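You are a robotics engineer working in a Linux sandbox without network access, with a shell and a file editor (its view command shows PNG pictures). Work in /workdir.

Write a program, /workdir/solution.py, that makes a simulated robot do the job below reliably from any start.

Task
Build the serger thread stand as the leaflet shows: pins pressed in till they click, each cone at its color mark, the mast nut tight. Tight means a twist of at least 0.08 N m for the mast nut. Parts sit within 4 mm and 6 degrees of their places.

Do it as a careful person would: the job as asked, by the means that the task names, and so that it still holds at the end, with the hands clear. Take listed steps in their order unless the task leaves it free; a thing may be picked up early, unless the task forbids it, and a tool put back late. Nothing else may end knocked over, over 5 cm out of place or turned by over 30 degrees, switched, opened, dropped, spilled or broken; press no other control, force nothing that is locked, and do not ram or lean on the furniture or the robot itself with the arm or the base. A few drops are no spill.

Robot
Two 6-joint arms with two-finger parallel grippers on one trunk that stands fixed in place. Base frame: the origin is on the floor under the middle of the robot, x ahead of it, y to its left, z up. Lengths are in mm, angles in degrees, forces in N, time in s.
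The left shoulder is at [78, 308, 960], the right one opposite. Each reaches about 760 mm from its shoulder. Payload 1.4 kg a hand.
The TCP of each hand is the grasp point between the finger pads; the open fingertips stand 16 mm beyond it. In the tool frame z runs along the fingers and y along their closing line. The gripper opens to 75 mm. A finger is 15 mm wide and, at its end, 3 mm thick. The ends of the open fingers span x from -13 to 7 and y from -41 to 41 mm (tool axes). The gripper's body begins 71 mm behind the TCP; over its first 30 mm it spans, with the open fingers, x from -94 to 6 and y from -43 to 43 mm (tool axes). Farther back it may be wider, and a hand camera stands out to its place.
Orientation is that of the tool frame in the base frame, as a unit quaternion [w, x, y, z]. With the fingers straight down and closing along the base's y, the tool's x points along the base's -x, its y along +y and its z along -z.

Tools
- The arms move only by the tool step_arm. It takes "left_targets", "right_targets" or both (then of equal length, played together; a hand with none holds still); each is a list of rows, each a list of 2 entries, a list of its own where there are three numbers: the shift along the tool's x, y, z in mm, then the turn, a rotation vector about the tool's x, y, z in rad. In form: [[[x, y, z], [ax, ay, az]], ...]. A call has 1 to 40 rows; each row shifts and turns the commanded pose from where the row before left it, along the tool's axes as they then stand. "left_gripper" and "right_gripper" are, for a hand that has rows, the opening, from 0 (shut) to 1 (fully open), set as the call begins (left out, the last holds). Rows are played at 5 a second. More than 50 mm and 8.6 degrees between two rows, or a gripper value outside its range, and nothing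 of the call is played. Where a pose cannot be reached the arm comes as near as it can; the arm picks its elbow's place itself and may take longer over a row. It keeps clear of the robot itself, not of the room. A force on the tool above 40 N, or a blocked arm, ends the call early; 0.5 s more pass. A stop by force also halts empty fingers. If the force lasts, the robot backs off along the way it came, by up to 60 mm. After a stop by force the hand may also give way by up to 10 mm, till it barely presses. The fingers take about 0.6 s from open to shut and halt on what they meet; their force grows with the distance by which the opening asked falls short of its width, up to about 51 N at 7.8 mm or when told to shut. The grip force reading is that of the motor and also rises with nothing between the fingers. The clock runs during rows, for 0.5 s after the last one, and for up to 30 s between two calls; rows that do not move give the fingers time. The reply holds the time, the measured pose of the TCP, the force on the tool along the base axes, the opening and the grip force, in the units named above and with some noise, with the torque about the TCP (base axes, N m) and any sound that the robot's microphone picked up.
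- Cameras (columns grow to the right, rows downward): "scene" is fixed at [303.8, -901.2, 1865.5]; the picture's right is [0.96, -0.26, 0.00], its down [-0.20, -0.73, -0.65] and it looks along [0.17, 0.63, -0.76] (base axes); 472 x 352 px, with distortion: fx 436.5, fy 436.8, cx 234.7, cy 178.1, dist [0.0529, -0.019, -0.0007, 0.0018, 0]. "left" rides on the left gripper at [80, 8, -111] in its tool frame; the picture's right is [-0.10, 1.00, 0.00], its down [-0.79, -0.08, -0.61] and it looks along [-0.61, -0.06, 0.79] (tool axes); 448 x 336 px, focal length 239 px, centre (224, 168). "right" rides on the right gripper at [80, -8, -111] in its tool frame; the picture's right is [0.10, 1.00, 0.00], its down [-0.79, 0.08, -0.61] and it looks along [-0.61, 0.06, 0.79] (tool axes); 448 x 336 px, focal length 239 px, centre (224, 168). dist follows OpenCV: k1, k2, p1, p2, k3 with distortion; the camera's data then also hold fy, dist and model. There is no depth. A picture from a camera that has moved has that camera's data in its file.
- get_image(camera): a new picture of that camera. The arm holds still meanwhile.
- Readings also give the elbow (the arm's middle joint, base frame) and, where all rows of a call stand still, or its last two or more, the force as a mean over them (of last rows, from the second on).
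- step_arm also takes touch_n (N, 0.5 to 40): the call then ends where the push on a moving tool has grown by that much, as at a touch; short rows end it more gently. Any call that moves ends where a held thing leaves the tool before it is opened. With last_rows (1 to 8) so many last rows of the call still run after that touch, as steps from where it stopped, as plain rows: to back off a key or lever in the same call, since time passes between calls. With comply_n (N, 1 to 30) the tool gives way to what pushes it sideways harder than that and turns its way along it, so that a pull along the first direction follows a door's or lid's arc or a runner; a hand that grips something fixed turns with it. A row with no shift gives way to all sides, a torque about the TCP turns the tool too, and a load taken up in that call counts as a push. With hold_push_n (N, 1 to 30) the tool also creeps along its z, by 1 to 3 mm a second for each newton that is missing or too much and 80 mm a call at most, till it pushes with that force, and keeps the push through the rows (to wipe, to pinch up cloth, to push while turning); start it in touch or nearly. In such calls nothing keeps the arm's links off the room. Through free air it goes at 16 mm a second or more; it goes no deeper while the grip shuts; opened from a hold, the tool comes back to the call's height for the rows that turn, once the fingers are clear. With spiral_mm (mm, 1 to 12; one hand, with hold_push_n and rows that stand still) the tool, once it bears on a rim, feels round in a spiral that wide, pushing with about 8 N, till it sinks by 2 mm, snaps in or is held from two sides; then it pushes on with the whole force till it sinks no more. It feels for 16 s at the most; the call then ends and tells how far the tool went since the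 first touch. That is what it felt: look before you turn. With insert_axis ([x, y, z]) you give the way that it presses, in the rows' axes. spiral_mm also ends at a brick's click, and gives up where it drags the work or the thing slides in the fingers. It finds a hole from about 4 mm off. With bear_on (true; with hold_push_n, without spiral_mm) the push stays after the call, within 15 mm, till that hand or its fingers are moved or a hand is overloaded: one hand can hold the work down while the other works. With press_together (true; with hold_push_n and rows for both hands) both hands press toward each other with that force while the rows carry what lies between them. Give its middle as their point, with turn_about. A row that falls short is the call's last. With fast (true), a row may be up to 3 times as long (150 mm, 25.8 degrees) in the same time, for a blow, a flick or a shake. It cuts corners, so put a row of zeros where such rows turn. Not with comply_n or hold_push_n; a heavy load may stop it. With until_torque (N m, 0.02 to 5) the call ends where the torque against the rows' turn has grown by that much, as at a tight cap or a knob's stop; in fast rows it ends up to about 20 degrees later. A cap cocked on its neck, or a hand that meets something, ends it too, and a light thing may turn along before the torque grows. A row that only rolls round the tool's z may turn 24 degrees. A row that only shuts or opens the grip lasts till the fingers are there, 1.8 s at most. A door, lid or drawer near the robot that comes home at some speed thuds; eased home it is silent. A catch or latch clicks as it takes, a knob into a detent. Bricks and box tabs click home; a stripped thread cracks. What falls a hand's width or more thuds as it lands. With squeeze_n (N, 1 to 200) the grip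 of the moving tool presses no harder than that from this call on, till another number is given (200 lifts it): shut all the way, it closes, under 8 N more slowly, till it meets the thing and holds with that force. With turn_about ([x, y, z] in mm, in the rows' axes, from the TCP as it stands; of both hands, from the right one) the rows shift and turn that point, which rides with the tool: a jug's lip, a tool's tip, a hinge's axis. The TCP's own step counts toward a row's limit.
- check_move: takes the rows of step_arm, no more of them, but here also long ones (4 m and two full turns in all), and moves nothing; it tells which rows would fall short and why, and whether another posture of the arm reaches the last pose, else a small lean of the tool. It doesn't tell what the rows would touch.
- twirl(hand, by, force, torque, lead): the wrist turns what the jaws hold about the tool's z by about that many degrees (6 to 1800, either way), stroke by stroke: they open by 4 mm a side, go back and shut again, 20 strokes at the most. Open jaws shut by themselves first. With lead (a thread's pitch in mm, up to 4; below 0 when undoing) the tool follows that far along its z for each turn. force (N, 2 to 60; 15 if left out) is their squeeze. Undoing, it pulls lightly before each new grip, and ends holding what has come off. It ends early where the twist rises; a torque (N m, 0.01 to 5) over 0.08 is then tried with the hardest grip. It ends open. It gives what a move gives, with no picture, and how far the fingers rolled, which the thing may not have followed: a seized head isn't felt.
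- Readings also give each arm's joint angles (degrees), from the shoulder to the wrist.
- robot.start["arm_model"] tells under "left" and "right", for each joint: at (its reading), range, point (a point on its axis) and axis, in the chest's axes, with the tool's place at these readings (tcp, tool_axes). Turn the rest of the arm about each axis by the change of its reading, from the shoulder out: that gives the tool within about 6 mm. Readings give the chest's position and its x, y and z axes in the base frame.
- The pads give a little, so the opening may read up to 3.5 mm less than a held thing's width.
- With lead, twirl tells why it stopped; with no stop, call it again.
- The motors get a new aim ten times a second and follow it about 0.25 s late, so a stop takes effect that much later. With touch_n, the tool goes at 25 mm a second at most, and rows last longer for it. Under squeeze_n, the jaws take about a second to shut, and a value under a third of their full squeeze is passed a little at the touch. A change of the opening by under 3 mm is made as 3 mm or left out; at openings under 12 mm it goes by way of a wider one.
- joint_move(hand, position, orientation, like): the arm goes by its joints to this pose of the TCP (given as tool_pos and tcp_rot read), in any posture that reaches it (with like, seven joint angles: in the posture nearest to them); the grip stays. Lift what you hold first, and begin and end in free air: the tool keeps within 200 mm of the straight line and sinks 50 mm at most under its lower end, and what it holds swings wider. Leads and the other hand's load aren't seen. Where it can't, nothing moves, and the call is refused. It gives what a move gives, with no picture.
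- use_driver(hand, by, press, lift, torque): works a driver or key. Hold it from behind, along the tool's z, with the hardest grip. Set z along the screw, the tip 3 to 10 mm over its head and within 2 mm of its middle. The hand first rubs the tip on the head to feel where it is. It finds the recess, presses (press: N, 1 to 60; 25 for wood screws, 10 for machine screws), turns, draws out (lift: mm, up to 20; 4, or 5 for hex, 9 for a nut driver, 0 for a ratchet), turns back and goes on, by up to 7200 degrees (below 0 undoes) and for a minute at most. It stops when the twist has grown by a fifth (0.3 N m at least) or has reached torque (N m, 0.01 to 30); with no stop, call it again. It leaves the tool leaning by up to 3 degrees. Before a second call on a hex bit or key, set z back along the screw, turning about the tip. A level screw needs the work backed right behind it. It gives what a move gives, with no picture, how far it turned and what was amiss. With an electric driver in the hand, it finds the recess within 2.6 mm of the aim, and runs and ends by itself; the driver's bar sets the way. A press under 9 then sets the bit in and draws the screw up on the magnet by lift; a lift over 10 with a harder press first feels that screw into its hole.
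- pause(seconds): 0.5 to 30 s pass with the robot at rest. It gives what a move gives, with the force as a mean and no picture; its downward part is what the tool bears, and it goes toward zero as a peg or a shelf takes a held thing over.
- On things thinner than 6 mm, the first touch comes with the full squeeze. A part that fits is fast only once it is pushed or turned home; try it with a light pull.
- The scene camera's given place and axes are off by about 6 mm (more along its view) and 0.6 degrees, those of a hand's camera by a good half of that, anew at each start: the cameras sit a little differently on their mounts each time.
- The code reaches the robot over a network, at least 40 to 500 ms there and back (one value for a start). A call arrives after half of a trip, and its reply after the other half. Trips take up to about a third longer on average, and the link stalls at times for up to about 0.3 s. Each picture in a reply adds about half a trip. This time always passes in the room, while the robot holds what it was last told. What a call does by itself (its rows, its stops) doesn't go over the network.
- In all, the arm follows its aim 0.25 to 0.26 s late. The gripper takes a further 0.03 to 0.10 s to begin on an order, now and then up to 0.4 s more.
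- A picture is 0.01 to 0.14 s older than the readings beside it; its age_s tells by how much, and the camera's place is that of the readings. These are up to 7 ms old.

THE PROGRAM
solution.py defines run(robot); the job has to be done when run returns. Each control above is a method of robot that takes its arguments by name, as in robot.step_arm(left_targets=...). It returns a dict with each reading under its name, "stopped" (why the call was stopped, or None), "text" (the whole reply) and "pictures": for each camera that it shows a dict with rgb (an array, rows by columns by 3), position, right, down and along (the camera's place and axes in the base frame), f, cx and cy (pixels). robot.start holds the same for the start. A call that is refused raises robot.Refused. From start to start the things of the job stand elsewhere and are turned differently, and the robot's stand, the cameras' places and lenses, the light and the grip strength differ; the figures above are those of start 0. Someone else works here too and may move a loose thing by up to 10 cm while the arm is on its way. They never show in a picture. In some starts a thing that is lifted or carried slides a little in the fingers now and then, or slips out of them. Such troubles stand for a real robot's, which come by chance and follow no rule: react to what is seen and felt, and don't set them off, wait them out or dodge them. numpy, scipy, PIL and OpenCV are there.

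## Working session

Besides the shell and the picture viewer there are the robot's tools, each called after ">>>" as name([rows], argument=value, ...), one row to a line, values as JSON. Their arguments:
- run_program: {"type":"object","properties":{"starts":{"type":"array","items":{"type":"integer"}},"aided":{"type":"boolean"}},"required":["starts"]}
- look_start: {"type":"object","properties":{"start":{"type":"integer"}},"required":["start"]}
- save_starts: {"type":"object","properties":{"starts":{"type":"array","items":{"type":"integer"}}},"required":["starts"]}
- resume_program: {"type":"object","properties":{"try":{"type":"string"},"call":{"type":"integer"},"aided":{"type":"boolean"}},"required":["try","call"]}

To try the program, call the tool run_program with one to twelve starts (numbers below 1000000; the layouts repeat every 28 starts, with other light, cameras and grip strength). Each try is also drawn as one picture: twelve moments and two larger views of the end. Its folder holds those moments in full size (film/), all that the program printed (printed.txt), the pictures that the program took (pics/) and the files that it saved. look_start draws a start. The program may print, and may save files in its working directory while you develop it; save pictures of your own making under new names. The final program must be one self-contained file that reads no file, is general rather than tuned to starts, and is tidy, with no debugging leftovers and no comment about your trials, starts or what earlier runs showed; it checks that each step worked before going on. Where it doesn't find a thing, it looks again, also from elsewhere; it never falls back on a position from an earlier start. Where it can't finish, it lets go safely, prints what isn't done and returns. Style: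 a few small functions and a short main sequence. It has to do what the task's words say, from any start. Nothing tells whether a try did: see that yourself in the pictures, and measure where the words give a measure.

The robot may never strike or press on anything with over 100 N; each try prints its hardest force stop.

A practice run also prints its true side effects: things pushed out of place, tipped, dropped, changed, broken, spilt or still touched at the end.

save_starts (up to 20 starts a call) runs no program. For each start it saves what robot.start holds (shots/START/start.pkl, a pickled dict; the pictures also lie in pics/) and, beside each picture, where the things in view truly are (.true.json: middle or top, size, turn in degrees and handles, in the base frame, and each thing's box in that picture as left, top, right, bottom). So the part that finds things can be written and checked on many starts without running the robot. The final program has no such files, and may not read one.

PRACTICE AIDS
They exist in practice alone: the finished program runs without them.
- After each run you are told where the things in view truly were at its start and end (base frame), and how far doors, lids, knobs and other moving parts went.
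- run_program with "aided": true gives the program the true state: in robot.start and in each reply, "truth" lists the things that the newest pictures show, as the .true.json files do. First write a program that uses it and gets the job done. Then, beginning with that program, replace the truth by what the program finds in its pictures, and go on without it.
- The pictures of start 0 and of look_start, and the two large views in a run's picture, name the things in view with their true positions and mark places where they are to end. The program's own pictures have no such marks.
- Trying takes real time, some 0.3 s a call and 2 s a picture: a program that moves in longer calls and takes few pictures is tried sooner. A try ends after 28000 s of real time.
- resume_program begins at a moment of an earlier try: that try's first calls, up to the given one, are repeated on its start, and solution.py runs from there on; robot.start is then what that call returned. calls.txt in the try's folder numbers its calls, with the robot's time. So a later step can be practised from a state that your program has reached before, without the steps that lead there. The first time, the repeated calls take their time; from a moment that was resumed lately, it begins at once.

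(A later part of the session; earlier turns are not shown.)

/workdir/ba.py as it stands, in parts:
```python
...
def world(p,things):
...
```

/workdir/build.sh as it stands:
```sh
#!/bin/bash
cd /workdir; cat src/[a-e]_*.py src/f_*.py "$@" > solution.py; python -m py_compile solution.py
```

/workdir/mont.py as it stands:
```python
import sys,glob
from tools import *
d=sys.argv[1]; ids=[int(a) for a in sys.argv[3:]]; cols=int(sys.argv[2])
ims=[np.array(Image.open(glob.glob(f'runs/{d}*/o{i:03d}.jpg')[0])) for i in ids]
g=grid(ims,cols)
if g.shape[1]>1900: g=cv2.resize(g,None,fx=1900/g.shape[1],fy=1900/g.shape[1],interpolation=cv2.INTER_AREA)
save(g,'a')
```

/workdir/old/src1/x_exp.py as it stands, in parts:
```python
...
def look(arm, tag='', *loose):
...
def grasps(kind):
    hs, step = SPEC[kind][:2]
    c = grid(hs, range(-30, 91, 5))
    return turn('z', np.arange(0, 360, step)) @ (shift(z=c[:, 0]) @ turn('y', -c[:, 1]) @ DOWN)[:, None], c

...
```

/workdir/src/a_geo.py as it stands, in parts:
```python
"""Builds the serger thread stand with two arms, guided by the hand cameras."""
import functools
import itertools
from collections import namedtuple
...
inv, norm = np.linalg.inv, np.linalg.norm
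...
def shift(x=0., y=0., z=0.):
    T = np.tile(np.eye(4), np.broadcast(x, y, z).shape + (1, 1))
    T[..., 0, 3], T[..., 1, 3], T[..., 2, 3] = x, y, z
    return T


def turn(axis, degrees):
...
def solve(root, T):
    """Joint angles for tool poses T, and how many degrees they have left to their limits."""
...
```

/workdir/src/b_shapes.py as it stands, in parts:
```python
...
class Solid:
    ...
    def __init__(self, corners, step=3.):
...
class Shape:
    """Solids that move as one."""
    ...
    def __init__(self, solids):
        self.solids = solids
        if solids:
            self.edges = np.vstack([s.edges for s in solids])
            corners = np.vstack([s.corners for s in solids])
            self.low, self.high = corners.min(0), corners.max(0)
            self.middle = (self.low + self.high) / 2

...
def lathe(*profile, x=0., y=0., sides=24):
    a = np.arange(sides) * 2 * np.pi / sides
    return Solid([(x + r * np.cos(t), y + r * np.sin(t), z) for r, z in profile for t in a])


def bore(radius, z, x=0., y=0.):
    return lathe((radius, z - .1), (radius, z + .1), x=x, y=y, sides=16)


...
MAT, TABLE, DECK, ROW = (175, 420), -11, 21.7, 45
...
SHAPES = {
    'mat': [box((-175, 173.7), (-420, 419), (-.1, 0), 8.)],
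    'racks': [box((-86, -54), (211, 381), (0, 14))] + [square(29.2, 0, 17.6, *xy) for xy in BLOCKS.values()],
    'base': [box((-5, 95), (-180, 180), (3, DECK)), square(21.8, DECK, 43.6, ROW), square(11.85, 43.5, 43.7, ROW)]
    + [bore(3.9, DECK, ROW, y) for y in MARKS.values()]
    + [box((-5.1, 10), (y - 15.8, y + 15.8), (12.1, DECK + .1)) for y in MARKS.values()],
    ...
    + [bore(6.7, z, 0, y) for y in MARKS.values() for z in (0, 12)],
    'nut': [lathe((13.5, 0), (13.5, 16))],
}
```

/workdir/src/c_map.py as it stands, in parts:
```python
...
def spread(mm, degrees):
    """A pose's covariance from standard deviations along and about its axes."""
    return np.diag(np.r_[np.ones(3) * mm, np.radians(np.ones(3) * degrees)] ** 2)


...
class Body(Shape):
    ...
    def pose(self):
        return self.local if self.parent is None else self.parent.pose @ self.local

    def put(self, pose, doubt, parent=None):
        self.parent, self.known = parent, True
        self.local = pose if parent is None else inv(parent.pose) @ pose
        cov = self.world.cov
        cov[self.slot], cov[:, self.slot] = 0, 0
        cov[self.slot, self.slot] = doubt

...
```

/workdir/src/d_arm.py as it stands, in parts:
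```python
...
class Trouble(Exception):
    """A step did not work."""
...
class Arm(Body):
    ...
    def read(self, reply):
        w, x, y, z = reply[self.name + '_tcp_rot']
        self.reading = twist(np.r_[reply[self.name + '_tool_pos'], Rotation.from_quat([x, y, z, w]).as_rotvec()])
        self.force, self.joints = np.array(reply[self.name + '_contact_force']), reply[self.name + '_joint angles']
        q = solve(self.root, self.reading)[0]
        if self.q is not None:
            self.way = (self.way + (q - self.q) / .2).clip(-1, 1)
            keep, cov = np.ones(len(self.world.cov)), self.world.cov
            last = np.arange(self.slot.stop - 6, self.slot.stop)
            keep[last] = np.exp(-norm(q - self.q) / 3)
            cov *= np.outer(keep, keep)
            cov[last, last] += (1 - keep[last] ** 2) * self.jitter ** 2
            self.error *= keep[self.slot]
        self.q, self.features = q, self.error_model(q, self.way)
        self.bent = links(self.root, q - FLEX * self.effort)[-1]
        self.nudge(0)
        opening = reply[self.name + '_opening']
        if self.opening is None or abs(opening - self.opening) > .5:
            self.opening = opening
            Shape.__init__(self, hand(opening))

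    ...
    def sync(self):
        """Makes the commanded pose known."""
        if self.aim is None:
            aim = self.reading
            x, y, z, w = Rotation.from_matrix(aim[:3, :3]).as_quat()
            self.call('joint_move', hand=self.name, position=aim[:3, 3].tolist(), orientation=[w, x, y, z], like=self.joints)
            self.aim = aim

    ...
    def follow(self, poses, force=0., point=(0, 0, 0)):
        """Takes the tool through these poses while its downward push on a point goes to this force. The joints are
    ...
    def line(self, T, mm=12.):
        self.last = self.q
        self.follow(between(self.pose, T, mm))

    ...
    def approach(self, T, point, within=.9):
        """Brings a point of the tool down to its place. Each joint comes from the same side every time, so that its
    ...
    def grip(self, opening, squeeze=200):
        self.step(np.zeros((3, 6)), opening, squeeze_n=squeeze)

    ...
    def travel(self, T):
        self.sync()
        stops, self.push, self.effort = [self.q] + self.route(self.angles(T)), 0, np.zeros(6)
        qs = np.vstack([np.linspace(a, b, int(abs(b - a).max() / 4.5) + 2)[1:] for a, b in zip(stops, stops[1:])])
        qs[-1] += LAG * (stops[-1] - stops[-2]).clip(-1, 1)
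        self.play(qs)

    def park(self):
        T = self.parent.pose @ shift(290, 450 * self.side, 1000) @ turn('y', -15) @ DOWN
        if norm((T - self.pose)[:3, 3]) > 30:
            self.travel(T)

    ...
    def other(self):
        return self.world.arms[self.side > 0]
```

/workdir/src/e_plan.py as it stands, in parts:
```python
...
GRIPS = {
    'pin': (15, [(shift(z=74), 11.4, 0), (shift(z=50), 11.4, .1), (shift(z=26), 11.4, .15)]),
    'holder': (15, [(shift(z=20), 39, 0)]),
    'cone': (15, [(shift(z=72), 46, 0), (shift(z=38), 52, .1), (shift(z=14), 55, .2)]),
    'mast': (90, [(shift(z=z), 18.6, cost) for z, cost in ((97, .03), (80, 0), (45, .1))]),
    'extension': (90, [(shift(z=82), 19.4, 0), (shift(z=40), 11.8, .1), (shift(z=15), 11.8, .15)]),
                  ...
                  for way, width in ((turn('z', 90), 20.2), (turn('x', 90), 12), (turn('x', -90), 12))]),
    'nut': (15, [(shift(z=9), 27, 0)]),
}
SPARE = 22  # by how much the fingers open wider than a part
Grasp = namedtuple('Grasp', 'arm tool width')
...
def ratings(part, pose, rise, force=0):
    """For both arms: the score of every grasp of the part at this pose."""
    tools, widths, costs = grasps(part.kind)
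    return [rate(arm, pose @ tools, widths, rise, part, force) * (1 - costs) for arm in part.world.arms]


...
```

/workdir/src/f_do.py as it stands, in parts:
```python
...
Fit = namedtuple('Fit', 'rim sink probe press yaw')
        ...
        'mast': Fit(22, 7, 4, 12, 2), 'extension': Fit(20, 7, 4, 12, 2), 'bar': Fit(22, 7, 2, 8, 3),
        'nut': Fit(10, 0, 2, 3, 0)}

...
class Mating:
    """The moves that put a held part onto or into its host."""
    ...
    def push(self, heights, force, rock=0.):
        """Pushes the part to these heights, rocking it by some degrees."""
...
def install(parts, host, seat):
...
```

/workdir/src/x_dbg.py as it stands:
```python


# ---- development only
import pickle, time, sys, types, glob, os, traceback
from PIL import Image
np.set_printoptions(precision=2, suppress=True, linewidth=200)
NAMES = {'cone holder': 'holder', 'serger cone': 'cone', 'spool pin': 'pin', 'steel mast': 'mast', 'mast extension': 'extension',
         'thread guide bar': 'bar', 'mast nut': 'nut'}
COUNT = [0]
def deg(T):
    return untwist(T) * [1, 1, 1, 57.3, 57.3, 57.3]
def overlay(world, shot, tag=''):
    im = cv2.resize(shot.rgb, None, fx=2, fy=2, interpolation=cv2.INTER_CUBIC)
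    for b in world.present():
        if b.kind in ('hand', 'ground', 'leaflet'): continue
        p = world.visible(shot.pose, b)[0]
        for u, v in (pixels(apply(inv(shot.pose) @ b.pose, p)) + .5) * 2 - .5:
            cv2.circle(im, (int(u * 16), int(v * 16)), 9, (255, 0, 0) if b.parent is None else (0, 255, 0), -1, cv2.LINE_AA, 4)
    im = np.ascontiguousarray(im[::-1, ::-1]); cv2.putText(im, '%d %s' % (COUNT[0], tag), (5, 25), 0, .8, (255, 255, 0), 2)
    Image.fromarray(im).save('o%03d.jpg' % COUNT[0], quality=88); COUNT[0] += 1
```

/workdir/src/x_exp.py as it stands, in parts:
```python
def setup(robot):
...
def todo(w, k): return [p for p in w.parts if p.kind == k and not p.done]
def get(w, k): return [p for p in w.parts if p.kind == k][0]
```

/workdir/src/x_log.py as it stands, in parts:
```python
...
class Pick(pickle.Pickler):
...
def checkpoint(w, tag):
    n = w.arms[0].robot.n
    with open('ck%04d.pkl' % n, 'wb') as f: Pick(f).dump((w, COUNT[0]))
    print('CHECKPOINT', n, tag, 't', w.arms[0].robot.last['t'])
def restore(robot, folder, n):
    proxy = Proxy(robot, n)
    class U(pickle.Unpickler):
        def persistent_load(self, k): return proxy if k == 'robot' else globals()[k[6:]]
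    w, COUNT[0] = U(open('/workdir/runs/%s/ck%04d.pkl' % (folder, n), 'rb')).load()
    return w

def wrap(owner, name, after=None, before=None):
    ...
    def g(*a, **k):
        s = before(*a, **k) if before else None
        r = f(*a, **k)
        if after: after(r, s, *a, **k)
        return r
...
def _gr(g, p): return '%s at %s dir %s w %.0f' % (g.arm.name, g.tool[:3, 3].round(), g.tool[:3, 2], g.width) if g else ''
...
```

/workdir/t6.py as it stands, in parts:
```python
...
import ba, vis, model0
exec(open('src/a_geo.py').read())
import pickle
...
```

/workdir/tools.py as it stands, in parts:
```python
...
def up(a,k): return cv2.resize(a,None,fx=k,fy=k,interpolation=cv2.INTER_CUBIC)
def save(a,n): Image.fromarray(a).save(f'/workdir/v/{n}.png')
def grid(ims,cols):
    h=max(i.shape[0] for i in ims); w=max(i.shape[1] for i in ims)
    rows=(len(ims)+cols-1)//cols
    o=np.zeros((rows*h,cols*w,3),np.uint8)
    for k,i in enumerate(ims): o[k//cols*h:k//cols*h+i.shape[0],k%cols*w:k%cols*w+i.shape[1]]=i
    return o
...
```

```bash
cd /workdir; cat runs/017_start25/printed.txt | cut -c1-200
```

```text
 fetch nut [ -46. -346.    0.] score 0.69 right at [-5.  3. 19.] dir [ 0.43 -0.25 -0.87] w 27 ->  
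  look 30 #142 right tool [-0.05  0.45 -0.03 -0.11 -0.02  0.1 ] mat 0.95 racks 0.80 base 0.85 nut 0.52 | nut [ 0.14  0.02  0.25  0.04  0.1  -0.  ]
  look 31 #147 right tool [ 0.23  0.53 -0.24 -0.12  0.   -0.04] mat 0.92 racks 0.82 nut 0.57 | nut [ 0.04  0.14  0.18  0.05  0.2  -0.01]
  look 32 #152 right tool [ 0.26  0.93 -0.42 -0.19  0.01 -0.05] mat 0.95 racks 0.86 nut 0.59 | nut [-0.18  0.1   0.04  0.12  0.22 -0.01]
   seized nut width 25.8 of 27 miss [-0.48  0.69  0.36 -0.45  0.25  0.06]
  look 33 #158 right tool [-0.38  0.33 -0.17 -0.07 -0.07  0.03] mat 0.94 racks 0.82 nut 0.89 | nut [ 1.52 -0.28 -1.4   1.01  3.06  0.04]
[[-90.   -85.   -80.   -75.   -70.   -65.   -60.   -55.   -50.   -45.   -40.   -35.   -30.   -25.   -20.   -15.   -10.    -5.     0.     5.    10.    15.    20.    25.    30.    35.    40.    45.
   50.    55.    60.    65.    70.    75.    80.    85.    90.  ]
 [  0.6    0.66   0.67   0.68   0.69   0.7    0.7    0.71   0.72   0.73   0.74   0.73   0.72   0.72   0.82   0.91   0.91   0.89   0.88   0.87   0.86   0.7    0.23  -1.    -1.    -1.    -1.    -1.
   -1.    -1.    -1.    -1.    -1.    -1.    -1.    -1.    -1.  ]]
  look 34 #160 right tool [-0.56 -0.58  0.1   0.14 -0.02 -0.12] mat 0.91 racks 0.65 base 0.97 extension 0.34 nut 0.73 | extension [-0.24 -0.03  0.01  0.06 -0.08  0.  ] | nut [-0.21  0.25  0.51 -0.55 -
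    hover [0 0] [ 0.23  0.49 11.78  0.2  -0.12 -0.02] calls 1 trim [ 0.    0.08 -0.43  0.24 -0.05 -0.02]
  look 35 #163 right tool [ 0.83 -0.33 -0.2   0.07  0.18  0.11] mat 0.95 racks 0.68 base 0.97 extension 0.55 nut 0.54 | extension [-0.14 -0.01  0.   -0.03  0.08  0.03] | nut [-0.06  0.09 -0.15  0.26  
    hover [0 0] [ 0.51 -0.18 15.14  0.23  0.09  0.16] calls 1 trim [-0.03 -0.37  0.54 -0.43  0.04  0.02]
   TRUTH hover [('thread guide bar', array([ 45.,   0., 208.]), 90.0, 0), ('mast nut', array([ 44.,  -1., 237.]), 130.0, 3)]
CHECKPOINT 165 hover t 315.2
    push #166 to 8.0 with 0: [ 1.52 -0.42  7.75 -0.18 -0.19  0.06] F [4.5 2.  1.4] open 25.8
    push #167 to 5.0 with 3: [-0.79 -0.41  5.87 -0.27  0.12 -0.31] F [-3.6 -2.5  1.8] open 25.8
   TRUTH on [('thread guide bar', array([ 45.,  -2., 208.]), 90.0, 2), ('mast nut', array([ 45.,  -3., 228.]), 129.0, 2)]
  stroke [  0.23   1.94   5.88   0.08  -0.43 -89.72] [-3.9 -5.6  0.6] [0.03, 0.04, 0.1] 25.8
   TRUTH turned [('thread guide bar', array([ 41.,  -1., 208.]), 85.0, 2), ('mast nut', array([ 41.,  -1., 228.]), 20.0, 2)]
  stroke [  1.22   1.12   6.29   0.18  -0.12 -89.65] [5.1 5.  4.9] [-0.04, 0.01, 0.04] 25.8
  stroke [ -0.     0.74   5.82   0.17   0.02 -89.75] [4.2 4.4 3.9] [-0.01, 0.05, -0.02] 25.8
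   TRUTH open [('thread guide bar', array([ 45.,   0., 208.]), 86.0, 0), ('mast nut', array([ 45.,   0., 228.]), 21.0, 0)]
  stroke [-0.64  0.9   1.31  0.01  0.41 20.46] [-8.5 -3.8 -4.7] [-0.01, -0.08, -0.03] 44.8
  look 36 #177 right tool [ 0.32  0.06 -0.01 -0.    0.08  0.09] mat 0.93 racks 0.20 base 0.99 nut 0.55 | nut [ 0.86 -0.54  2.24 -0.72 -1.36 -0.03]
  stroke [ -0.04  -2.29   4.    -0.76  -0.75 -89.94] [-6.9 -8.3  0.3] [-0.01, -0.11, 0.09] 25.8
   TRUTH turned [('thread guide bar', array([ 46.,  -1., 208.]), 83.0, 1), ('mast nut', array([ 46.,  -1., 227.]), -90.0, 1)]
  stroke [ -0.1   -2.55   3.53  -0.63  -0.5  -90.08] [-2.6 -1.8  0.5] [-0.02, -0.11, -0.01] 25.8
  stroke [ -0.42  -2.91   3.75  -0.58  -0.5  -90.28] [-2.2 -3.2  0.6] [-0.06, -0.05, 0.03] 25.8
   TRUTH open [('thread guide bar', array([ 45.,   0., 208.]), 84.0, 0), ('mast nut', array([ 45.,   0., 228.]), -90.0, 0)]
  stroke [-0.44  0.08 -0.42  0.02  0.61 20.18] [-8.  -3.1 -3.6] [0.01, -0.11, -0.07] 44.8
  stroke [ -1.89  -1.66   0.01  -0.82  -0.49 -89.4 ] [-3.1 -4.4  1.8] [-0.05, -0.08, 0.15] 26.4
   TRUTH turned [('thread guide bar', array([ 45.,  -2., 208.]), 80.0, 1), ('mast nut', array([ 45.,  -2., 227.]), 160.0, 1)]
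  stroke [ -0.92  -1.64  -0.35  -0.44  -0.22 -89.9 ] [-2.5 -3.2  0.4] [-0.01, -0.14, 0.03] 26.4
  stroke [ -0.93  -1.66  -0.83  -0.47  -0.05 -89.93] [-6.3 -9.2 -0.2] [-0.03, -0.12, 0.13] 26.4
   TRUTH open [('thread guide bar', array([ 43.,  -2., 208.]), 85.0, 1), ('mast nut', array([ 43.,  -3., 227.]), 163.0, 1)]
  stroke [-0.48  0.   -3.71  0.05  0.15 20.38] [-10.3  -4.3  -4.3] [-0.02, -0.08, -0.07] 45.2
  stroke [ -2.35  -2.02  -0.1   -1.36  -0.57 -89.41] [-2.4 -3.3  2.1] [-0.08, 0.05, 0.13] 26.0
   TRUTH turned [('thread guide bar', array([ 44.,  -2., 208.]), 79.0, 1), ('mast nut', array([ 43.,  -2., 227.]), 61.0, 1)]
  stroke [ -2.16  -2.4   -0.25  -0.96  -0.34 -90.  ] [1.2 0.4 2.7] [-0.16, -0.06, 0.04] 26.0
  stroke [ -2.2   -2.31  -0.22  -1.04  -0.05 -90.08] [ 1.  -0.8  1.9] [-0.05, -0.05, 0.01] 26.0
   TRUTH open [('thread guide bar', array([ 44.,  -1., 208.]), 83.0, 1), ('mast nut', array([ 44.,  -1., 227.]), 62.0, 1)]
  stroke [-1.18  0.08 -5.66  0.07  0.4  20.36] [-10.3  -4.6  -4.5] [0.03, -0.08, -0.05] 44.8
      #202 step_arm: stopped in row 21 (right hand): the held thing left the tool; the commanded pose is now the measured one | 
Traceback (most recent call last):
  File "solution.py", line 1135, in run
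    h = m.height(); stroke(hi, lo, h - 1, 3); tr(w, arm, 'turned'); stroke(lo, lo - .01, h, 0); stroke(lo, lo - .01, h, 0)
                    ~~~~~~^^^^^^^^^^^^^^^^^^
  File "solution.py", line 1133, in stroke
    arm.follow(ps, force, P); print('  stroke', deg(inv(ext.pose @ seat0) @ nut.pose), arm.force, arm.robot.last[arm.name + '_wrist_torque'], arm.opening)
    ~~~~~~~~~~^^^^^^^^^^^^^^
  File "solution.py", line 583, in follow
    return self.play(commands)
           ~~~~~~~~~^^^^^^^^^^
  File "solution.py", line 573, in play
    return ' '.join(self.step(rows[k:k + 40]) for k in range(0, len(rows), 40))
           ~~~~~~~~^^^^^^^^^^^^^^^^^^^^^^^^^^^^^^^^^^^^^^^^^^^^^^^^^^^^^^^^^^^^
  File "solution.py", line 573, in <genexpr>
    return ' '.join(self.step(rows[k:k + 40]) for k in range(0, len(rows), 40))
                    ~~~~~~~~~^^^^^^^^^^^^^^^^
  File "solution.py", line 553, in step
    raise Trouble('the %s arm was stopped: %s' % (self.name, reply['stopped']))
<run_path>.Trouble: the right arm was stopped: stopped in row 21 (right hand): the held thing left the tool; the commanded pose is now the measured one
                                                                                                                                                                                                        
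```

```bash
cd /workdir; ls runs src; python mont.py 017_start25 3 32 35 36
```

```text
runs:
002_start1
004_start0
005_start0
005_start25
005_start7
006_start25
007_start25
007_start3
008_start25
009_start17
009_start25
010_start17
010_start25
011_start25
012_start19
012_start25
013_start0
013_start25
014_start25
015_start25
016_start25
017_start25

src:
a_geo.py
b_shapes.py
c_map.py
d_arm.py
e_plan.py
f_do.py
x_dbg.py
x_exp.py
x_log.py
x_run.py
```

View /workdir/v/a.png

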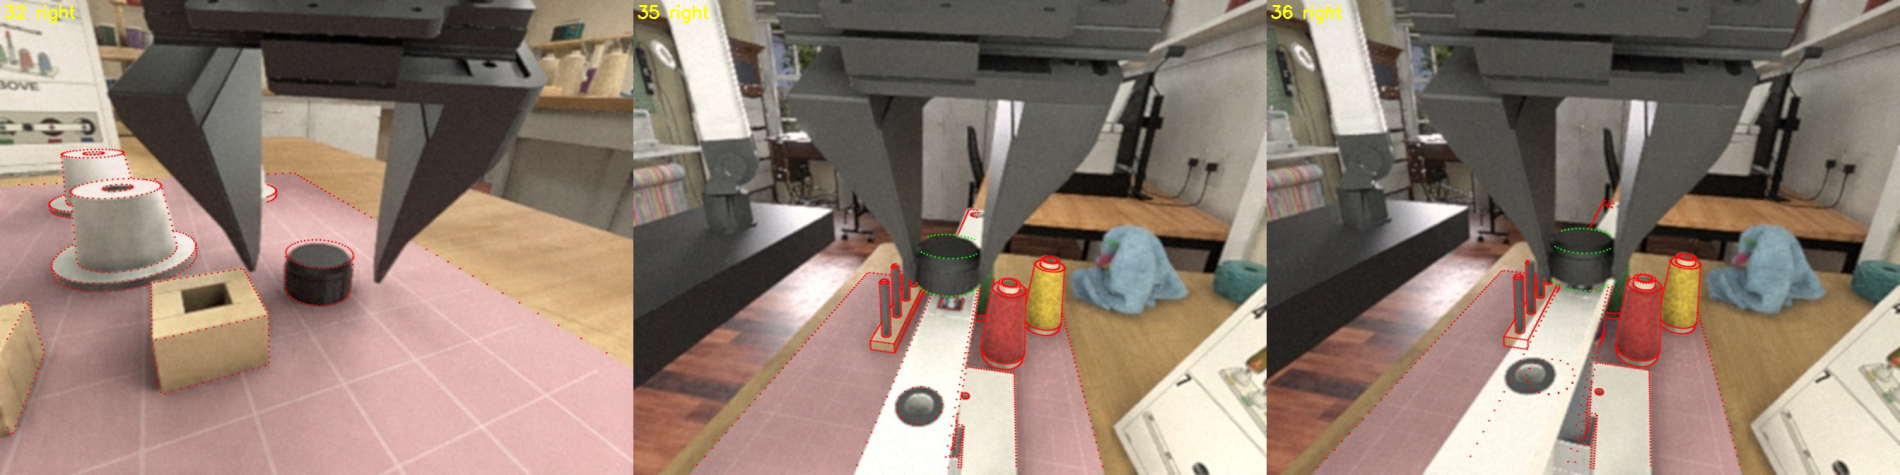

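```bash
cd /workdir; ls runs/017_start25/pics | head -20 | tr '\n' ' '; python - <<'E'
from tools import *
import glob
f=sorted(glob.glob('runs/017_start25/pics/*.png')); print(len(f))
ims=[]
for p,c in ((f[-12],None),):
    pass
def crop(p,cx,cy,r=45):
    a=np.array(Image.open(p).convert('RGB'))[::-1,::-1]; a=np.pad(a,((r,r),(r,r),(0,0)))[cy:cy+2*r,cx:cx+2*r]
    return up((255*(a/255.)**.6).astype(np.uint8),5)
r=[p for p in f if 'right' in p]
print(r)
ims=[crop(p,224,185) for p in r[:8]]
save(grid(ims,4),'a')
E
```

```text
171_left.json 171_left.png 176_right.json 176_right.png 181_right.json 181_right.png 187_right.json 187_right.png 193_right.json 193_right.png 196_right.json 196_right.png 199_right.json 199_right.png 201_right.json 201_right.png 204_right.json 204_right.png 207_right.json 207_right.png 18
['runs/017_start25/pics/176_right.png', 'runs/017_start25/pics/181_right.png', 'runs/017_start25/pics/187_right.png', 'runs/017_start25/pics/193_right.png', 'runs/017_start25/pics/196_right.png', 'runs/017_start25/pics/199_right.png', 'runs/017_start25/pics/201_right.png', 'runs/017_start25/pics/204_right.png', 'runs/017_start25/pics/207_right.png', 'runs/017_start25/pics/211_right.png', 'runs/017_start25/pics/214_right.png', 'runs/017_start25/pics/217_right.png', 'runs/017_start25/pics/221_right.png', 'runs/017_start25/pics/226_right.png', 'runs/017_start25/pics/230_right.png', 'runs/017_start25/pics/235_right.png', 'runs/017_start25/pics/239_right.png']
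```

View /workdir/v/a.png

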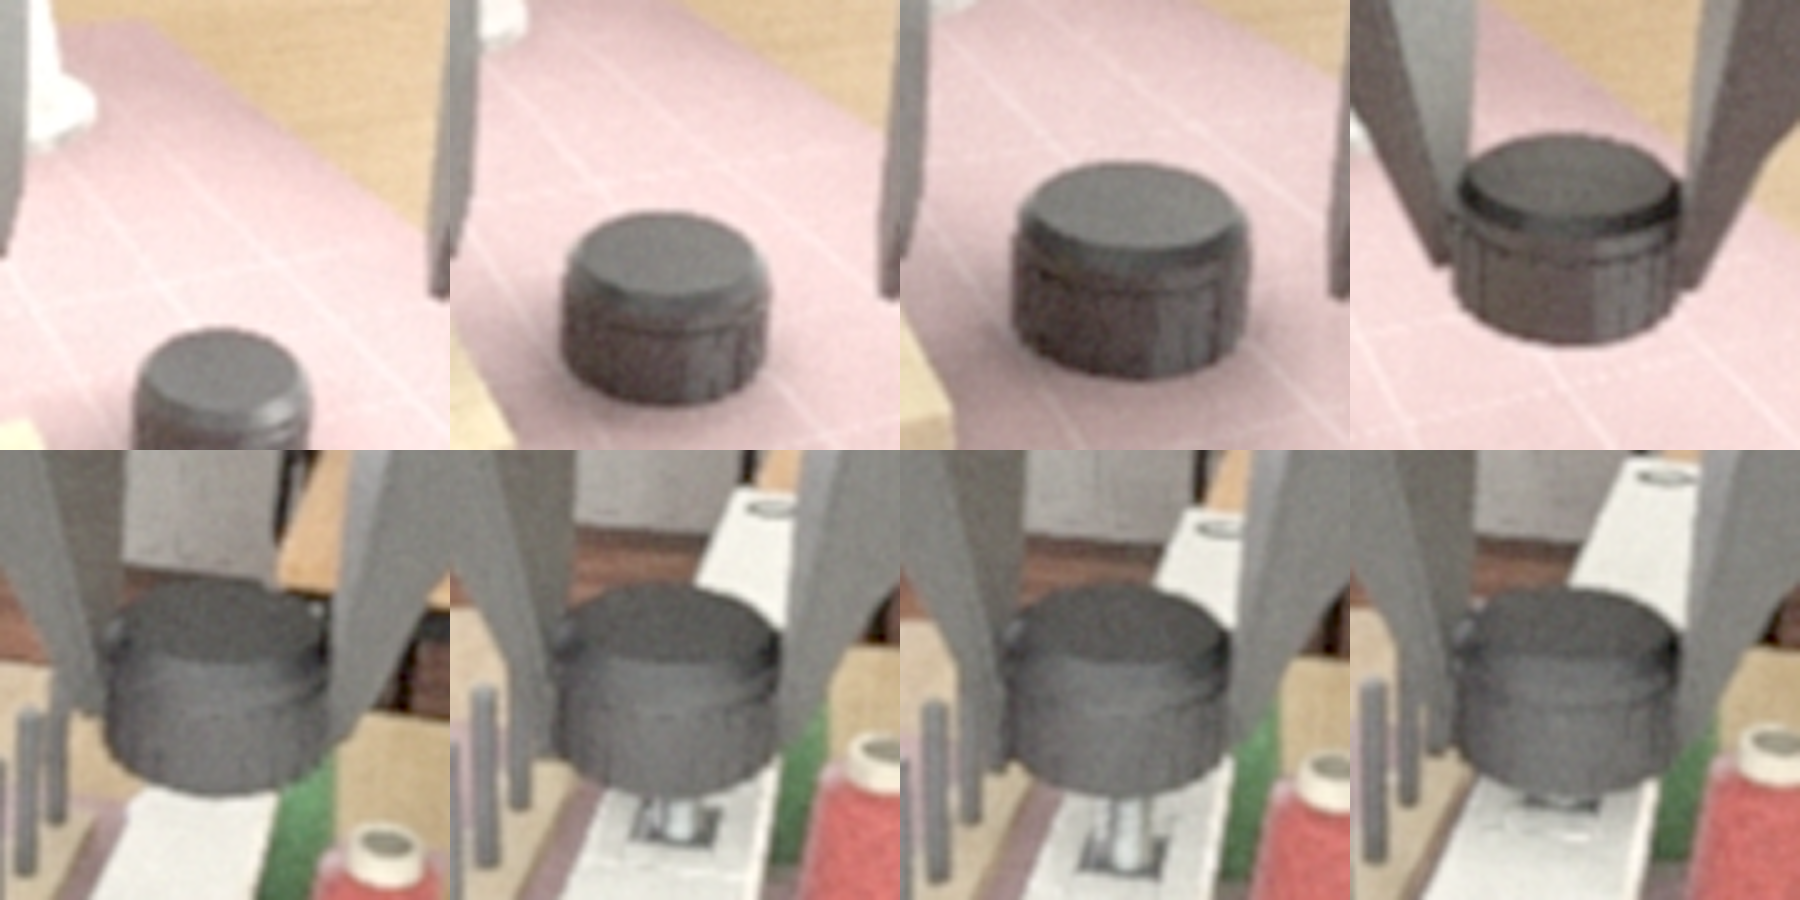

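```bash
cd /workdir; head -3 runs/017_start25/calls.txt; tail -2 runs/017_start25/calls.txt
python - <<'E'
p='src/b_shapes.py'; s=open(p).read()
s=s.replace("'nut': [lathe((13.5, 0), (13.5, 16))],","'nut': [lathe((13.2, 0), (13.5, 14), (11.7, 16)), bore(3.3, 0)],")
open(p,'w').write(s)
p='src/e_plan.py'; s=open(p).read()
s=s.replace("'nut': (15, [(shift(z=9), 27, 0)])","'nut': (15, [(shift(z=10), 27, 0)])")
open(p,'w').write(s)
E
cat > src/x_run.py <<'E'

def tr(w, arm, tag):
    r = arm.robot.get_image(camera=arm.name)
    print('   TRUTH', tag, *[(t['name'][-4:], np.array(t['centre']) - w.o, t['yaw'], t['tilt']) for t in r['truth'] if t['name'] in ('mast nut', 'thread guide bar', 'thread stand base')])

def run(robot):
    w = restore(robot, '017_start25', 165); ext = get(w, 'extension'); nut = get(w, 'nut'); bar = get(w, 'bar'); arm = w.arms[1]
    Shape.__init__(nut, SHAPES['nut'])
    try:
        m = Mating(arm, ext, shift(z=101.8)); m.seat = shift(z=101.8) @ turn('z', deg(inv(ext.pose) @ nut.pose)[5])
        m.push([12, 10, 8], 0); m.push([8, 7, 6, 5, 5, 5, 5], 3, .5)
        top = ext.pose @ m.seat; P = top[:3, 3]; g = inv(nut.local)
        def tool(a, h): return top @ turn('z', a) @ shift(z=h) @ g
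        def stroke(a, b, h, force):
            arm.follow([tool(v, h) for v in np.linspace(a, b, int(abs(a - b) / 5) + 2)], force, P)
            print('  stroke', deg(inv(tool(b, h) @ inv(g)) @ arm.pose @ inv(g)), arm.force, arm.robot.last[arm.name + '_wrist_torque'], arm.opening, arm.robot.last[arm.name + '_finger_force'])
        h = 6
        for k in range(30):
            sq = 12 if k < 24 else (20, 20, 30, 30, 200, 200)[k - 24]
            try: stroke(0, -110, h, 2)
            except Trouble as e: print(e); arm.sync()
            arm.grip(49); arm.load = None
            if k == 0: nut.put(top @ shift(z=h), spread(1, 1))
            arm.follow([tool(v, h + 8) for v in np.linspace(-110, 0, 18)]); arm.approach(tool(0, h), -g[:3, 3] * 0, 1.5)
            if k % 3 == 0:
                w.cov[bar.slot, bar.slot] += spread(1, (.5, .5, 3)); w.cov[nut.slot, nut.slot] += spread(1, .5); look(arm, nut, bar)
                h = (inv(top) @ nut.pose)[2, 3]; print('h', h)
            tr(w, arm, 'k %d sq %d' % (k, sq)); arm.grip(0, sq)
            if k in (12, 16): checkpoint(w, 'screw')
    except Trouble: traceback.print_exc(file=sys.stdout)
    for _ in range(2500): print(end=' ')
E
./build.sh src/x_dbg.py src/x_log.py src/x_exp.py src/x_run.py
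```

```text
1 1.4 s joint_move
2 3.9 s step_arm
3 4.3 s get_image
201 399.1 s step_arm
202 404.8 s step_arm
```

>>> resume_program(try="017_start25", call=165, aided=true)

```text
start 25: the program ran to its end; ended at 869 s after 199 calls; force stops 0; side effects: stand knob is still touched; picture: runs/018_start25/film.png
truly, at the start (base frame, mm): cone holder middle [424.0, -295.0, 768.0], turned -30.0 degrees; serger cone middle [552.0, 295.0, 803.0], turned 115.0 degrees; cone holder middle [260.0, -104.0, 768.0], turned -33.0 degrees; serger cone middle [455.0, 310.0, 803.0], turned 110.0 degrees; cone holder middle [520.0, -275.0, 768.0], turned -90.0 degrees; serger cone middle [497.0, 215.0, 803.0], turned 179.0 degrees; cone holder middle [520.0, -367.0, 768.0], turned -90.0 degrees; serger cone middle [425.0, 233.0, 803.0], turned -90.0 degrees; steel mast middle [350.0, -260.0, 806.0], turned -90.0 degrees; mast extension middle [350.0, -320.0, 807.0], turned -90.0 degrees; thread guide bar middle [345.0, -20.0, 757.0], turned -89.0 degrees; spool pin middle [345.0, 345.0, 799.0], turned -90.0 degrees; spool pin middle [345.0, 299.0, 799.0], turned -90.0 degrees; spool pin middle [345.0, 253.0, 799.0], turned -90.0 degrees; spool pin middle [345.0, 207.0, 799.0], turned -90.0 degrees; mast nut middle [369.0, -366.0, 759.0], turned 5.0 degrees
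truly, at the end (base frame, mm): cone holder middle [424.0, -295.0, 768.0], turned -30.0 degrees; serger cone middle [552.0, 295.0, 803.0], turned 115.0 degrees; cone holder middle [260.0, -104.0, 768.0], turned -33.0 degrees; serger cone middle [455.0, 310.0, 803.0], turned 110.0 degrees; cone holder middle [520.0, -275.0, 768.0], turned -90.0 degrees; serger cone middle [497.0, 215.0, 803.0], turned 179.0 degrees; cone holder middle [520.0, -367.0, 768.0], turned -90.0 degrees; serger cone middle [425.0, 233.0, 803.0], turned -90.0 degrees; steel mast middle [460.0, -20.0, 828.0], turned -88.0 degrees; mast extension middle [459.0, -20.0, 920.0], turned -86.0 degrees; thread guide bar middle [459.0, -20.0, 960.0], turned 90.0 degrees; spool pin middle [345.0, 299.0, 799.0], turned -90.0 degrees; spool pin middle [345.0, 253.0, 799.0], turned -90.0 degrees; spool pin middle [345.0, 207.0, 799.0], turned -90.0 degrees; mast nut middle [459.0, -20.0, 974.0], turned -38.0 degrees; thread stand base middle [460.0, -20.0, 773.0], turned -90.0 degrees
```

```bash
cd /workdir; cat runs/018_start25/printed.txt | grep -v "look" | cut -c1-150
```

```text
    push #166 to 8.0 with 0: [ 2.37 -1.36  9.71 -0.51 -0.2   0.22] F [5.  3.1 2.8] open 25.8
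    push #167 to 5.0 with 3: [ 1.35 -2.08  9.64 -1.11 -0.58  0.11] F [-7.6 -4.  -1.6] open 25.8
  stroke [-1.51 -0.12 -0.23  0.01 -0.04  0.39] [-1.2 -2.1  0.8] [0.03, 0.02, 0.14] 25.8 52.1
h 5.8697360953305235
   TRUTH k 0 sq 12 (' bar', array([ 45.,   0., 208.]), 86.0, 0) (' nut', array([ 45.,   0., 228.]), 21.0, 0)
  stroke [ 0.37  1.41 -0.07  0.02 -0.32  0.43] [-2.7 -3.2 -0.1] [0.09, -0.01, 0.05] 25.8 14.5
   TRUTH k 1 sq 12 (' bar', array([ 45.,   0., 208.]), 84.0, 0) (' nut', array([ 45.,   0., 228.]), -88.0, 0)
  stroke [ 0.87 -1.03  0.97 -0.14 -0.37  0.04] [-7.1 -7.5 -0.8] [0.05, -0.09, 0.0] 26.6 9.4
   TRUTH k 2 sq 12 (' bar', array([ 45.,   0., 208.]), 84.0, 0) (' nut', array([ 45.,   0., 227.]), 163.0, 0)
  stroke [ 0.48  1.42  1.35  0.2  -0.11  0.09] [3.7 3.3 2.6] [0.01, 0.04, 0.09] 26.2 7.9
h 4.866498069862757
   TRUTH k 3 sq 12 (' bar', array([ 45.,   0., 208.]), 83.0, 0) (' nut', array([ 45.,   0., 227.]), 55.0, 0)
  stroke [ 1.24  0.32  2.62 -0.05 -0.93  0.26] [-3.2 -4.8  0.1] [0.06, -0.01, 0.1] 26.0 14.3
   TRUTH k 4 sq 12 (' bar', array([ 45.,   0., 208.]), 83.0, 0) (' nut', array([ 45.,   0., 227.]), -54.0, 0)
  stroke [ 0.53  1.04  0.28 -0.19 -0.11  0.1 ] [-3.5 -5.2  0.1] [0.06, -0.01, 0.11] 26.6 7.4
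   TRUTH k 5 sq 12 (' bar', array([ 45.,   0., 208.]), 83.0, 0) (' nut', array([ 45.,   0., 226.]), -163.0, 0)
  stroke [ 1.32  0.88  1.45  0.18 -0.26 -0.02] [-3.1 -4.8  0.3] [0.06, -0.05, 0.08] 25.6 14.8
h 3.9154538347860353
   TRUTH k 6 sq 12 (' bar', array([ 45.,   0., 208.]), 82.0, 0) (' nut', array([ 45.,   0., 226.]), 89.0, 0)
  stroke [ 0.91  0.48  1.95  0.29 -0.31  0.01] [-4.2 -4.8  0.3] [0.08, -0.02, 0.1] 26.4 9.0
   TRUTH k 7 sq 12 (' bar', array([ 45.,   0., 208.]), 82.0, 0) (' nut', array([ 45.,   0., 226.]), -20.0, 0)
  stroke [ 0.25  1.31  0.65  0.18 -0.11  0.2 ] [-3.1 -5.3 -0.5] [0.04, -0.11, 0.08] 26.4 9.9
   TRUTH k 8 sq 12 (' bar', array([ 45.,   0., 208.]), 82.0, 0) (' nut', array([ 45.,   0., 226.]), -129.0, 0)
  stroke [-0.03  1.27 -1.08  0.42 -0.33  0.42] [-2.7 -3.7  0.5] [0.11, 0.01, 0.1] 25.8 13.3
h 3.123322449229562
   TRUTH k 9 sq 12 (' bar', array([ 45.,   0., 208.]), 82.0, 0) (' nut', array([ 45.,   0., 225.]), 122.0, 0)
  stroke [-0.11  1.94  1.23  0.15 -0.1   0.31] [2.9 2.5 3.7] [0.08, 0.03, 0.13] 26.6 8.7
   TRUTH k 10 sq 12 (' bar', array([ 45.,   0., 208.]), 81.0, 0) (' nut', array([ 45.,   0., 225.]), 13.0, 0)
  stroke [ 0.59  0.74  2.03  0.11 -0.35  0.1 ] [2.7 2.4 3.4] [0.02, 0.01, 0.09] 26.2 8.3
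   TRUTH k 11 sq 12 (' bar', array([ 45.,   0., 208.]), 81.0, 0) (' nut', array([ 45.,   0., 225.]), -94.0, 0)
  stroke [ 0.92  0.96  0.36  0.11  0.05 -0.2 ] [-3.9 -5.5 -1.1] [0.08, -0.04, 0.12] 26.0 14.0
h 2.0328395379704602
   TRUTH k 12 sq 12 (' bar', array([ 45.,   0., 208.]), 81.0, 0) (' nut', array([ 45.,   0., 224.]), 156.0, 0)
CHECKPOINT 253 screw t 560.5
  stroke [ 2.42 -0.95  4.67 -0.45 -0.64 -0.13] [-6.4 -6.9 -0.4] [0.06, -0.06, 0.03] 26.4 7.2
   TRUTH k 13 sq 12 (' bar', array([ 45.,   0., 208.]), 81.0, 0) (' nut', array([ 45.,   0., 224.]), 48.0, 0)
  stroke [ 1.01  1.41  0.48 -0.23  0.06  0.07] [6.1 5.8 6.9] [0.03, 0.12, 0.06] 26.0 7.9
   TRUTH k 14 sq 12 (' bar', array([ 45.,   0., 208.]), 81.0, 0) (' nut', array([ 45.,   0., 224.]), -61.0, 0)
  stroke [ 0.88  0.91  1.87 -0.2   0.05  0.44] [-5.4 -7.6  0.6] [0.06, -0.03, 0.09] 26.4 7.8
h 1.4863195708048522
   TRUTH k 15 sq 12 (' bar', array([ 45.,   0., 208.]), 81.0, 0) (' nut', array([ 45.,   0., 223.]), -170.0, 0)
  stroke [ 0.7   1.34  1.35 -0.06  0.23  0.2 ] [-4.4 -3.9 -0.4] [0.05, -0.05, 0.1] 26.4 7.6
   TRUTH k 16 sq 12 (' bar', array([ 45.,   0., 208.]), 81.0, 0) (' nut', array([ 45.,   0., 223.]), 81.0, 0)
CHECKPOINT 278 screw t 632.3
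  stroke [ 1.23  0.92 -0.07 -0.02  0.13  0.37] [-2.6 -4.2 -0.7] [0.0, -0.09, 0.1] 25.8 13.4
   TRUTH k 17 sq 12 (' bar', array([ 45.,   0., 208.]), 81.0, 0) (' nut', array([ 45.,   0., 223.]), -27.0, 0)
  stroke [ 1.07  1.62 -0.16 -0.03  0.25  0.1 ] [-5.3 -7.2 -0.6] [0.07, -0.03, 0.08] 26.6 8.6
h 0.83656125630867
   TRUTH k 18 sq 12 (' bar', array([ 45.,   0., 208.]), 81.0, 0) (' nut', array([ 45.,   0., 223.]), -137.0, 0)
  stroke [ 0.23  1.41  1.1  -0.21  0.17  0.18] [-4.6 -6.1 -0.3] [0.07, -0.05, 0.05] 26.4 7.9
   TRUTH k 19 sq 12 (' bar', array([ 45.,   0., 208.]), 81.0, 0) (' nut', array([ 45.,   0., 222.]), 115.0, 0)
  stroke [ 1.08  1.12 -0.12 -0.13  0.14  0.32] [3.1 2.1 0.5] [0.06, 0.0, 0.12] 26.0 13.6
   TRUTH k 20 sq 12 (' bar', array([ 45.,   0., 208.]), 82.0, 0) (' nut', array([ 45.,   0., 222.]), 6.0, 0)
  stroke [-1.8   0.3  -0.03 -0.55  0.74  0.86] [-7.3 -7.6 -0.6] [0.07, -0.05, 0.22] 26.4 13.2
h 0.07954922075640525
   TRUTH k 21 sq 12 (' bar', array([ 45.,   0., 208.]), 89.0, 0) (' nut', array([ 45.,   0., 222.]), -4.0, 0)
      #312 step_arm: stopped in row 17 (right hand): the held thing left the tool; the commanded pose is now the measured one | 
the right arm was stopped: stopped in row 17 (right hand): the held thing left the tool; the commanded pose is now the measured one
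   TRUTH k 22 sq 12 (' bar', array([ 53.,   0., 208.]), 87.0, 3) (' nut', array([ 54.,   0., 222.]), -6.0, 3)
  stroke [ 2.25 -0.7   0.7  -0.48 -0.34  0.9 ] [-5.3 -7.6  1.1] [0.0, 0.03, 0.27] 26.4 10.8
   TRUTH k 23 sq 12 (' bar', array([ 45.,   0., 208.]), 92.0, 0) (' nut', array([ 45.,   0., 222.]), -1.0, 0)
  stroke [ 0.1  -0.6  -1.35 -0.47  0.2   1.2 ] [-4.6 -6.9  1.1] [-0.01, -0.06, 0.25] 26.4 11.7
h -0.2598302085959574
   TRUTH k 24 sq 20 (' bar', array([ 45.,   0., 208.]), 91.0, 0) (' nut', array([ 45.,   0., 222.]), -2.0, 0)
  stroke [-1.13  1.01 -0.13 -0.79  0.09  1.62] [-3.1 -5.5 -0.3] [-0.02, -0.05, 0.36] 26.0 18.6
   TRUTH k 25 sq 20 (' bar', array([ 45.,   0., 208.]), 90.0, 0) (' nut', array([ 45.,   0., 222.]), -9.0, 0)
  stroke [-1.42  1.83  1.96 -0.28  0.15  1.75] [4.3 3.  3.9] [0.01, 0.04, 0.32] 25.6 17.2
   TRUTH k 26 sq 30 (' bar', array([ 45.,   0., 208.]), 91.0, 0) (' nut', array([ 45.,   0., 222.]), -8.0, 0)
  stroke [ 0.16  0.41  0.17 -0.52 -0.05  0.98] [-5.4 -8.  -0.5] [0.01, -0.01, 0.22] 25.6 28.8
h -0.558936581323735
   TRUTH k 27 sq 30 (' bar', array([ 45.,   0., 208.]), 90.0, 0) (' nut', array([ 45.,   0., 222.]), -21.0, 0)
  stroke [-0.51  1.04 -0.72 -0.48  0.2   0.72] [-3.1 -6.8 -0.2] [0.05, -0.09, 0.23] 26.0 29.5
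   TRUTH k 28 sq 200 (' bar', array([ 45.,   0., 208.]), 86.0, 0) (' nut', array([ 45.,   0., 222.]), -25.0, 0)
  stroke [ 3.05 -1.2  -0.48 -1.13 -0.12  2.17] [-6.4 -8.   0.2] [0.09, -0.05, 0.53] 25.2 51.8
   TRUTH k 29 sq 200 (' bar', array([ 45.,   0., 208.]), 90.0, 0) (' nut', array([ 45.,   0., 222.]), -38.0, 0)
                                                                                                                                                      
```

```bash
cd /workdir; ls runs | tail -2
python - <<'E'
p='src/f_do.py'; s=open(p).read()
s=s.replace("'nut': Fit(10, 0, 2, 3, 0)","'nut': Fit(4, 2, 2, 3, 8)")
s+='''

def heading(T):
    """By how many degrees a bar is turned from the board's y."""
    return (np.degrees(np.arctan2(T[1, 0], T[0, 0])) + 90) % 180 - 90


def plan_strokes(nut, seat):
    """The grasp that turns the nut farthest in one go, at the start of its stroke, and the stroke's angle."""
    tools, widths, _ = grasps('nut')
    options = []
    for arm, scores in zip(nut.world.arms, ratings(nut, seat, 12)):
        worst = scores
        for steps in range(1, 9):
            worst = np.minimum(worst, np.roll(scores, steps, 0))
            spin, k = np.unravel_index(worst.argmax(), worst.shape)
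            options.append((worst.max() * steps ** .7, Grasp(arm, tools[spin, k], widths[k]), steps * GRIPS['nut'][0]))
    score, grasp, angle = max(options, key=lambda o: o[0])
    if score <= 0:
        raise Trouble('cannot reach the nut to turn it')
    return grasp, angle


def look_at_top(arm, nut, bar):
    """The mast has play: it sways and turns with the nut."""
    for part, doubt in ((nut, spread(1.2, .5)), (bar, spread((1.5, 1.5, .3), (.7, .7, 3)))):
        arm.world.cov[part.slot, part.slot] += doubt
    look(arm, nut, bar)


def tighten(nut, bar):
    """Screws the nut down in strokes until its twist has risen twice, and sets the bar straight again."""
    seat = shift(*bar.pose[:3, 3]) @ shift(z=bar.high[2])
    (arm, grasp, _), angle = plan_strokes(nut, seat)
    arm.other.park()
    arm.grip(27 + SPARE)
    arm.travel(seat @ shift(z=12) @ grasp @ shift(z=-45))
    look_at_top(arm, nut, bar)
    arm.line(seat @ shift(z=14) @ grasp)
    twists, tight = [], 0
    for k in range(int(11 * 360 / angle)):
        height = np.clip(nut.pose[2, 3] - seat[2, 3], 0, 7)
        tool = lambda degrees, rise=0: seat @ turn('z', degrees) @ shift(z=height + rise) @ grasp
        arm.approach(tool(0), inv(grasp)[:3, 3], 1.5)
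        arm.grip(0, 25)
        if arm.opening < 22:
            raise Trouble('missed the nut')
        with contextlib.suppress(Trouble):
            arm.follow(tool(np.linspace(0, -angle, angle // 5 + 1)), 2, seat[:3, 3])
        twists.append(arm.torque[2])
        tight = tight + 1 if height < 1.2 and twists[-1] > np.median(twists[:8]) + .08 else 0
        end = -angle
        for _ in range(3 * (tight > 1)):
            look_at_top(arm, nut, bar)
            end += np.clip(-1.5 - heading(bar.pose), 0, 8)
            arm.follow([tool(end)] * 2, 1, seat[:3, 3])
        arm.grip(27 + SPARE)
        arm.follow(tool(np.linspace(end, 0, angle // 6), 9))
        if k % 2 == 0 or tight > 1:
            look_at_top(arm, nut, bar)
        if tight > 1 and abs(heading(bar.pose) + 1.5) < 3:
            arm.trim = np.zeros(6)
            arm.line(arm.pose @ shift(z=-50))
            return
    raise Trouble('the nut does not get tight')
'''
open(p,'w').write(s)
p='src/a_geo.py'; s=open(p).read()
s=s.replace("import functools\n","import contextlib\nimport functools\n")
open(p,'w').write(s)
p='src/d_arm.py'; s=open(p).read()
s=s.replace("        q = solve(self.root, self.reading)[0]\n        if self.q","        self.torque, q = reply[self.name + '_wrist_torque'], solve(self.root, self.reading)[0]\n        if self.q")
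open(p,'w').write(s)
E
cat >> src/x_log.py <<'E'
wrap(globals(), 'plan_strokes', lambda r, s, nut, seat: print(' strokes', _gr(r[0], nut), r[1]))
wrap(globals(), 'look_at_top', lambda r, s, arm, nut, bar: print('    top: nut', nut.pose[:3, 3], 'bar', bar.pose[:3, 3], 'heading %.1f' % heading(bar.pose)))
def _follow(r, s, arm, poses, force=0, point=0):
    if len(poses) > 8 and force == 2 and not arm.load: print('    stroke #%d torque' % arm.robot.n, arm.torque, 'miss', deg(inv(poses[-1]) @ arm.pose), 'open', arm.opening)
wrap(Arm, 'follow', _follow)
E
cat > src/x_run.py <<'E'

def run(robot):
    w = setup(robot); base = w.fixed[2]; ys = [-56, 56, -138, 138]
    try:
        pins = [install(todo(w, 'pin'), base, shift(ROW, y, DECK - 12)) for y in ys]; checkpoint(w, 'pins')
        for pin in pins: install(todo(w, 'holder'), pin, shift(z=12))
        checkpoint(w, 'holders')
        for pin in pins: install(sorted(todo(w, 'cone'), key=lambda p: p.pose[0, 3])[:1], pin, shift(z=15.9))
        checkpoint(w, 'cones')
        mast = install(todo(w, 'mast'), base, shift(ROW, 0, 22))
        ext = install(todo(w, 'extension'), mast, shift(z=90)); checkpoint(w, 'ext')
        bar = install(todo(w, 'bar'), ext, inv(ext.pose) @ shift(*ext.pose[:3, 3]) @ shift(z=89.8)); checkpoint(w, 'bar')
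        nut = install(todo(w, 'nut'), ext, shift(z=107.8)); checkpoint(w, 'nut')
        tighten(nut, bar)
        for arm in w.arms: arm.park()
        print('ALL DONE')
    except Trouble: traceback.print_exc(file=sys.stdout)
    for _ in range(2500): print(end=' ')
E
./build.sh src/x_dbg.py src/x_log.py src/x_exp.py src/x_run.py
cat > brief.py <<'E'
import sys,re,glob
for d in sorted(glob.glob('runs/%s*'%sys.argv[1])):
    print('==',d); out=''
    for l in open(d+'/printed.txt'):
        if l.startswith(' fetch'): m=re.search(r'fetch (\w+).*score (\S+) (.)',l); out+='\n %s %s %s%s:'%(m[1],m[2],m[3],'>' if re.search(r'-> [lr]',l) else '')
        elif l.startswith('    push'):
            m=re.search(r'to (\S+) with (\d+): \[(.*?)\]',l)
            if int(m[2]): out+=' %s@%.0f'%(m[2],float(m[3].split()[2]))
        elif 'snap' in l: out+=' SNAP'
        elif l.startswith('    stroke'): out+=' %.2f'%float(re.search(r'torque \[(.*?)\]',l)[1].split(',')[2])
        elif l.startswith('    top'): m=re.search(r'nut \[(.*?)\].*heading (\S+)',l); out+=' (%.1f %s)'%(float(m[1].split()[2])-213.8,m[2])
        elif l.startswith('  look'): last=l.split()[1]
        elif l.startswith(('   seized',)): out+=' o'+last
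        elif l.startswith(('    hover','CHECK')) or not l.strip(): pass
        else: out+='\n   '+l.strip()[:170]
    print(out)
E
```

```text
017_start25
018_start25
```

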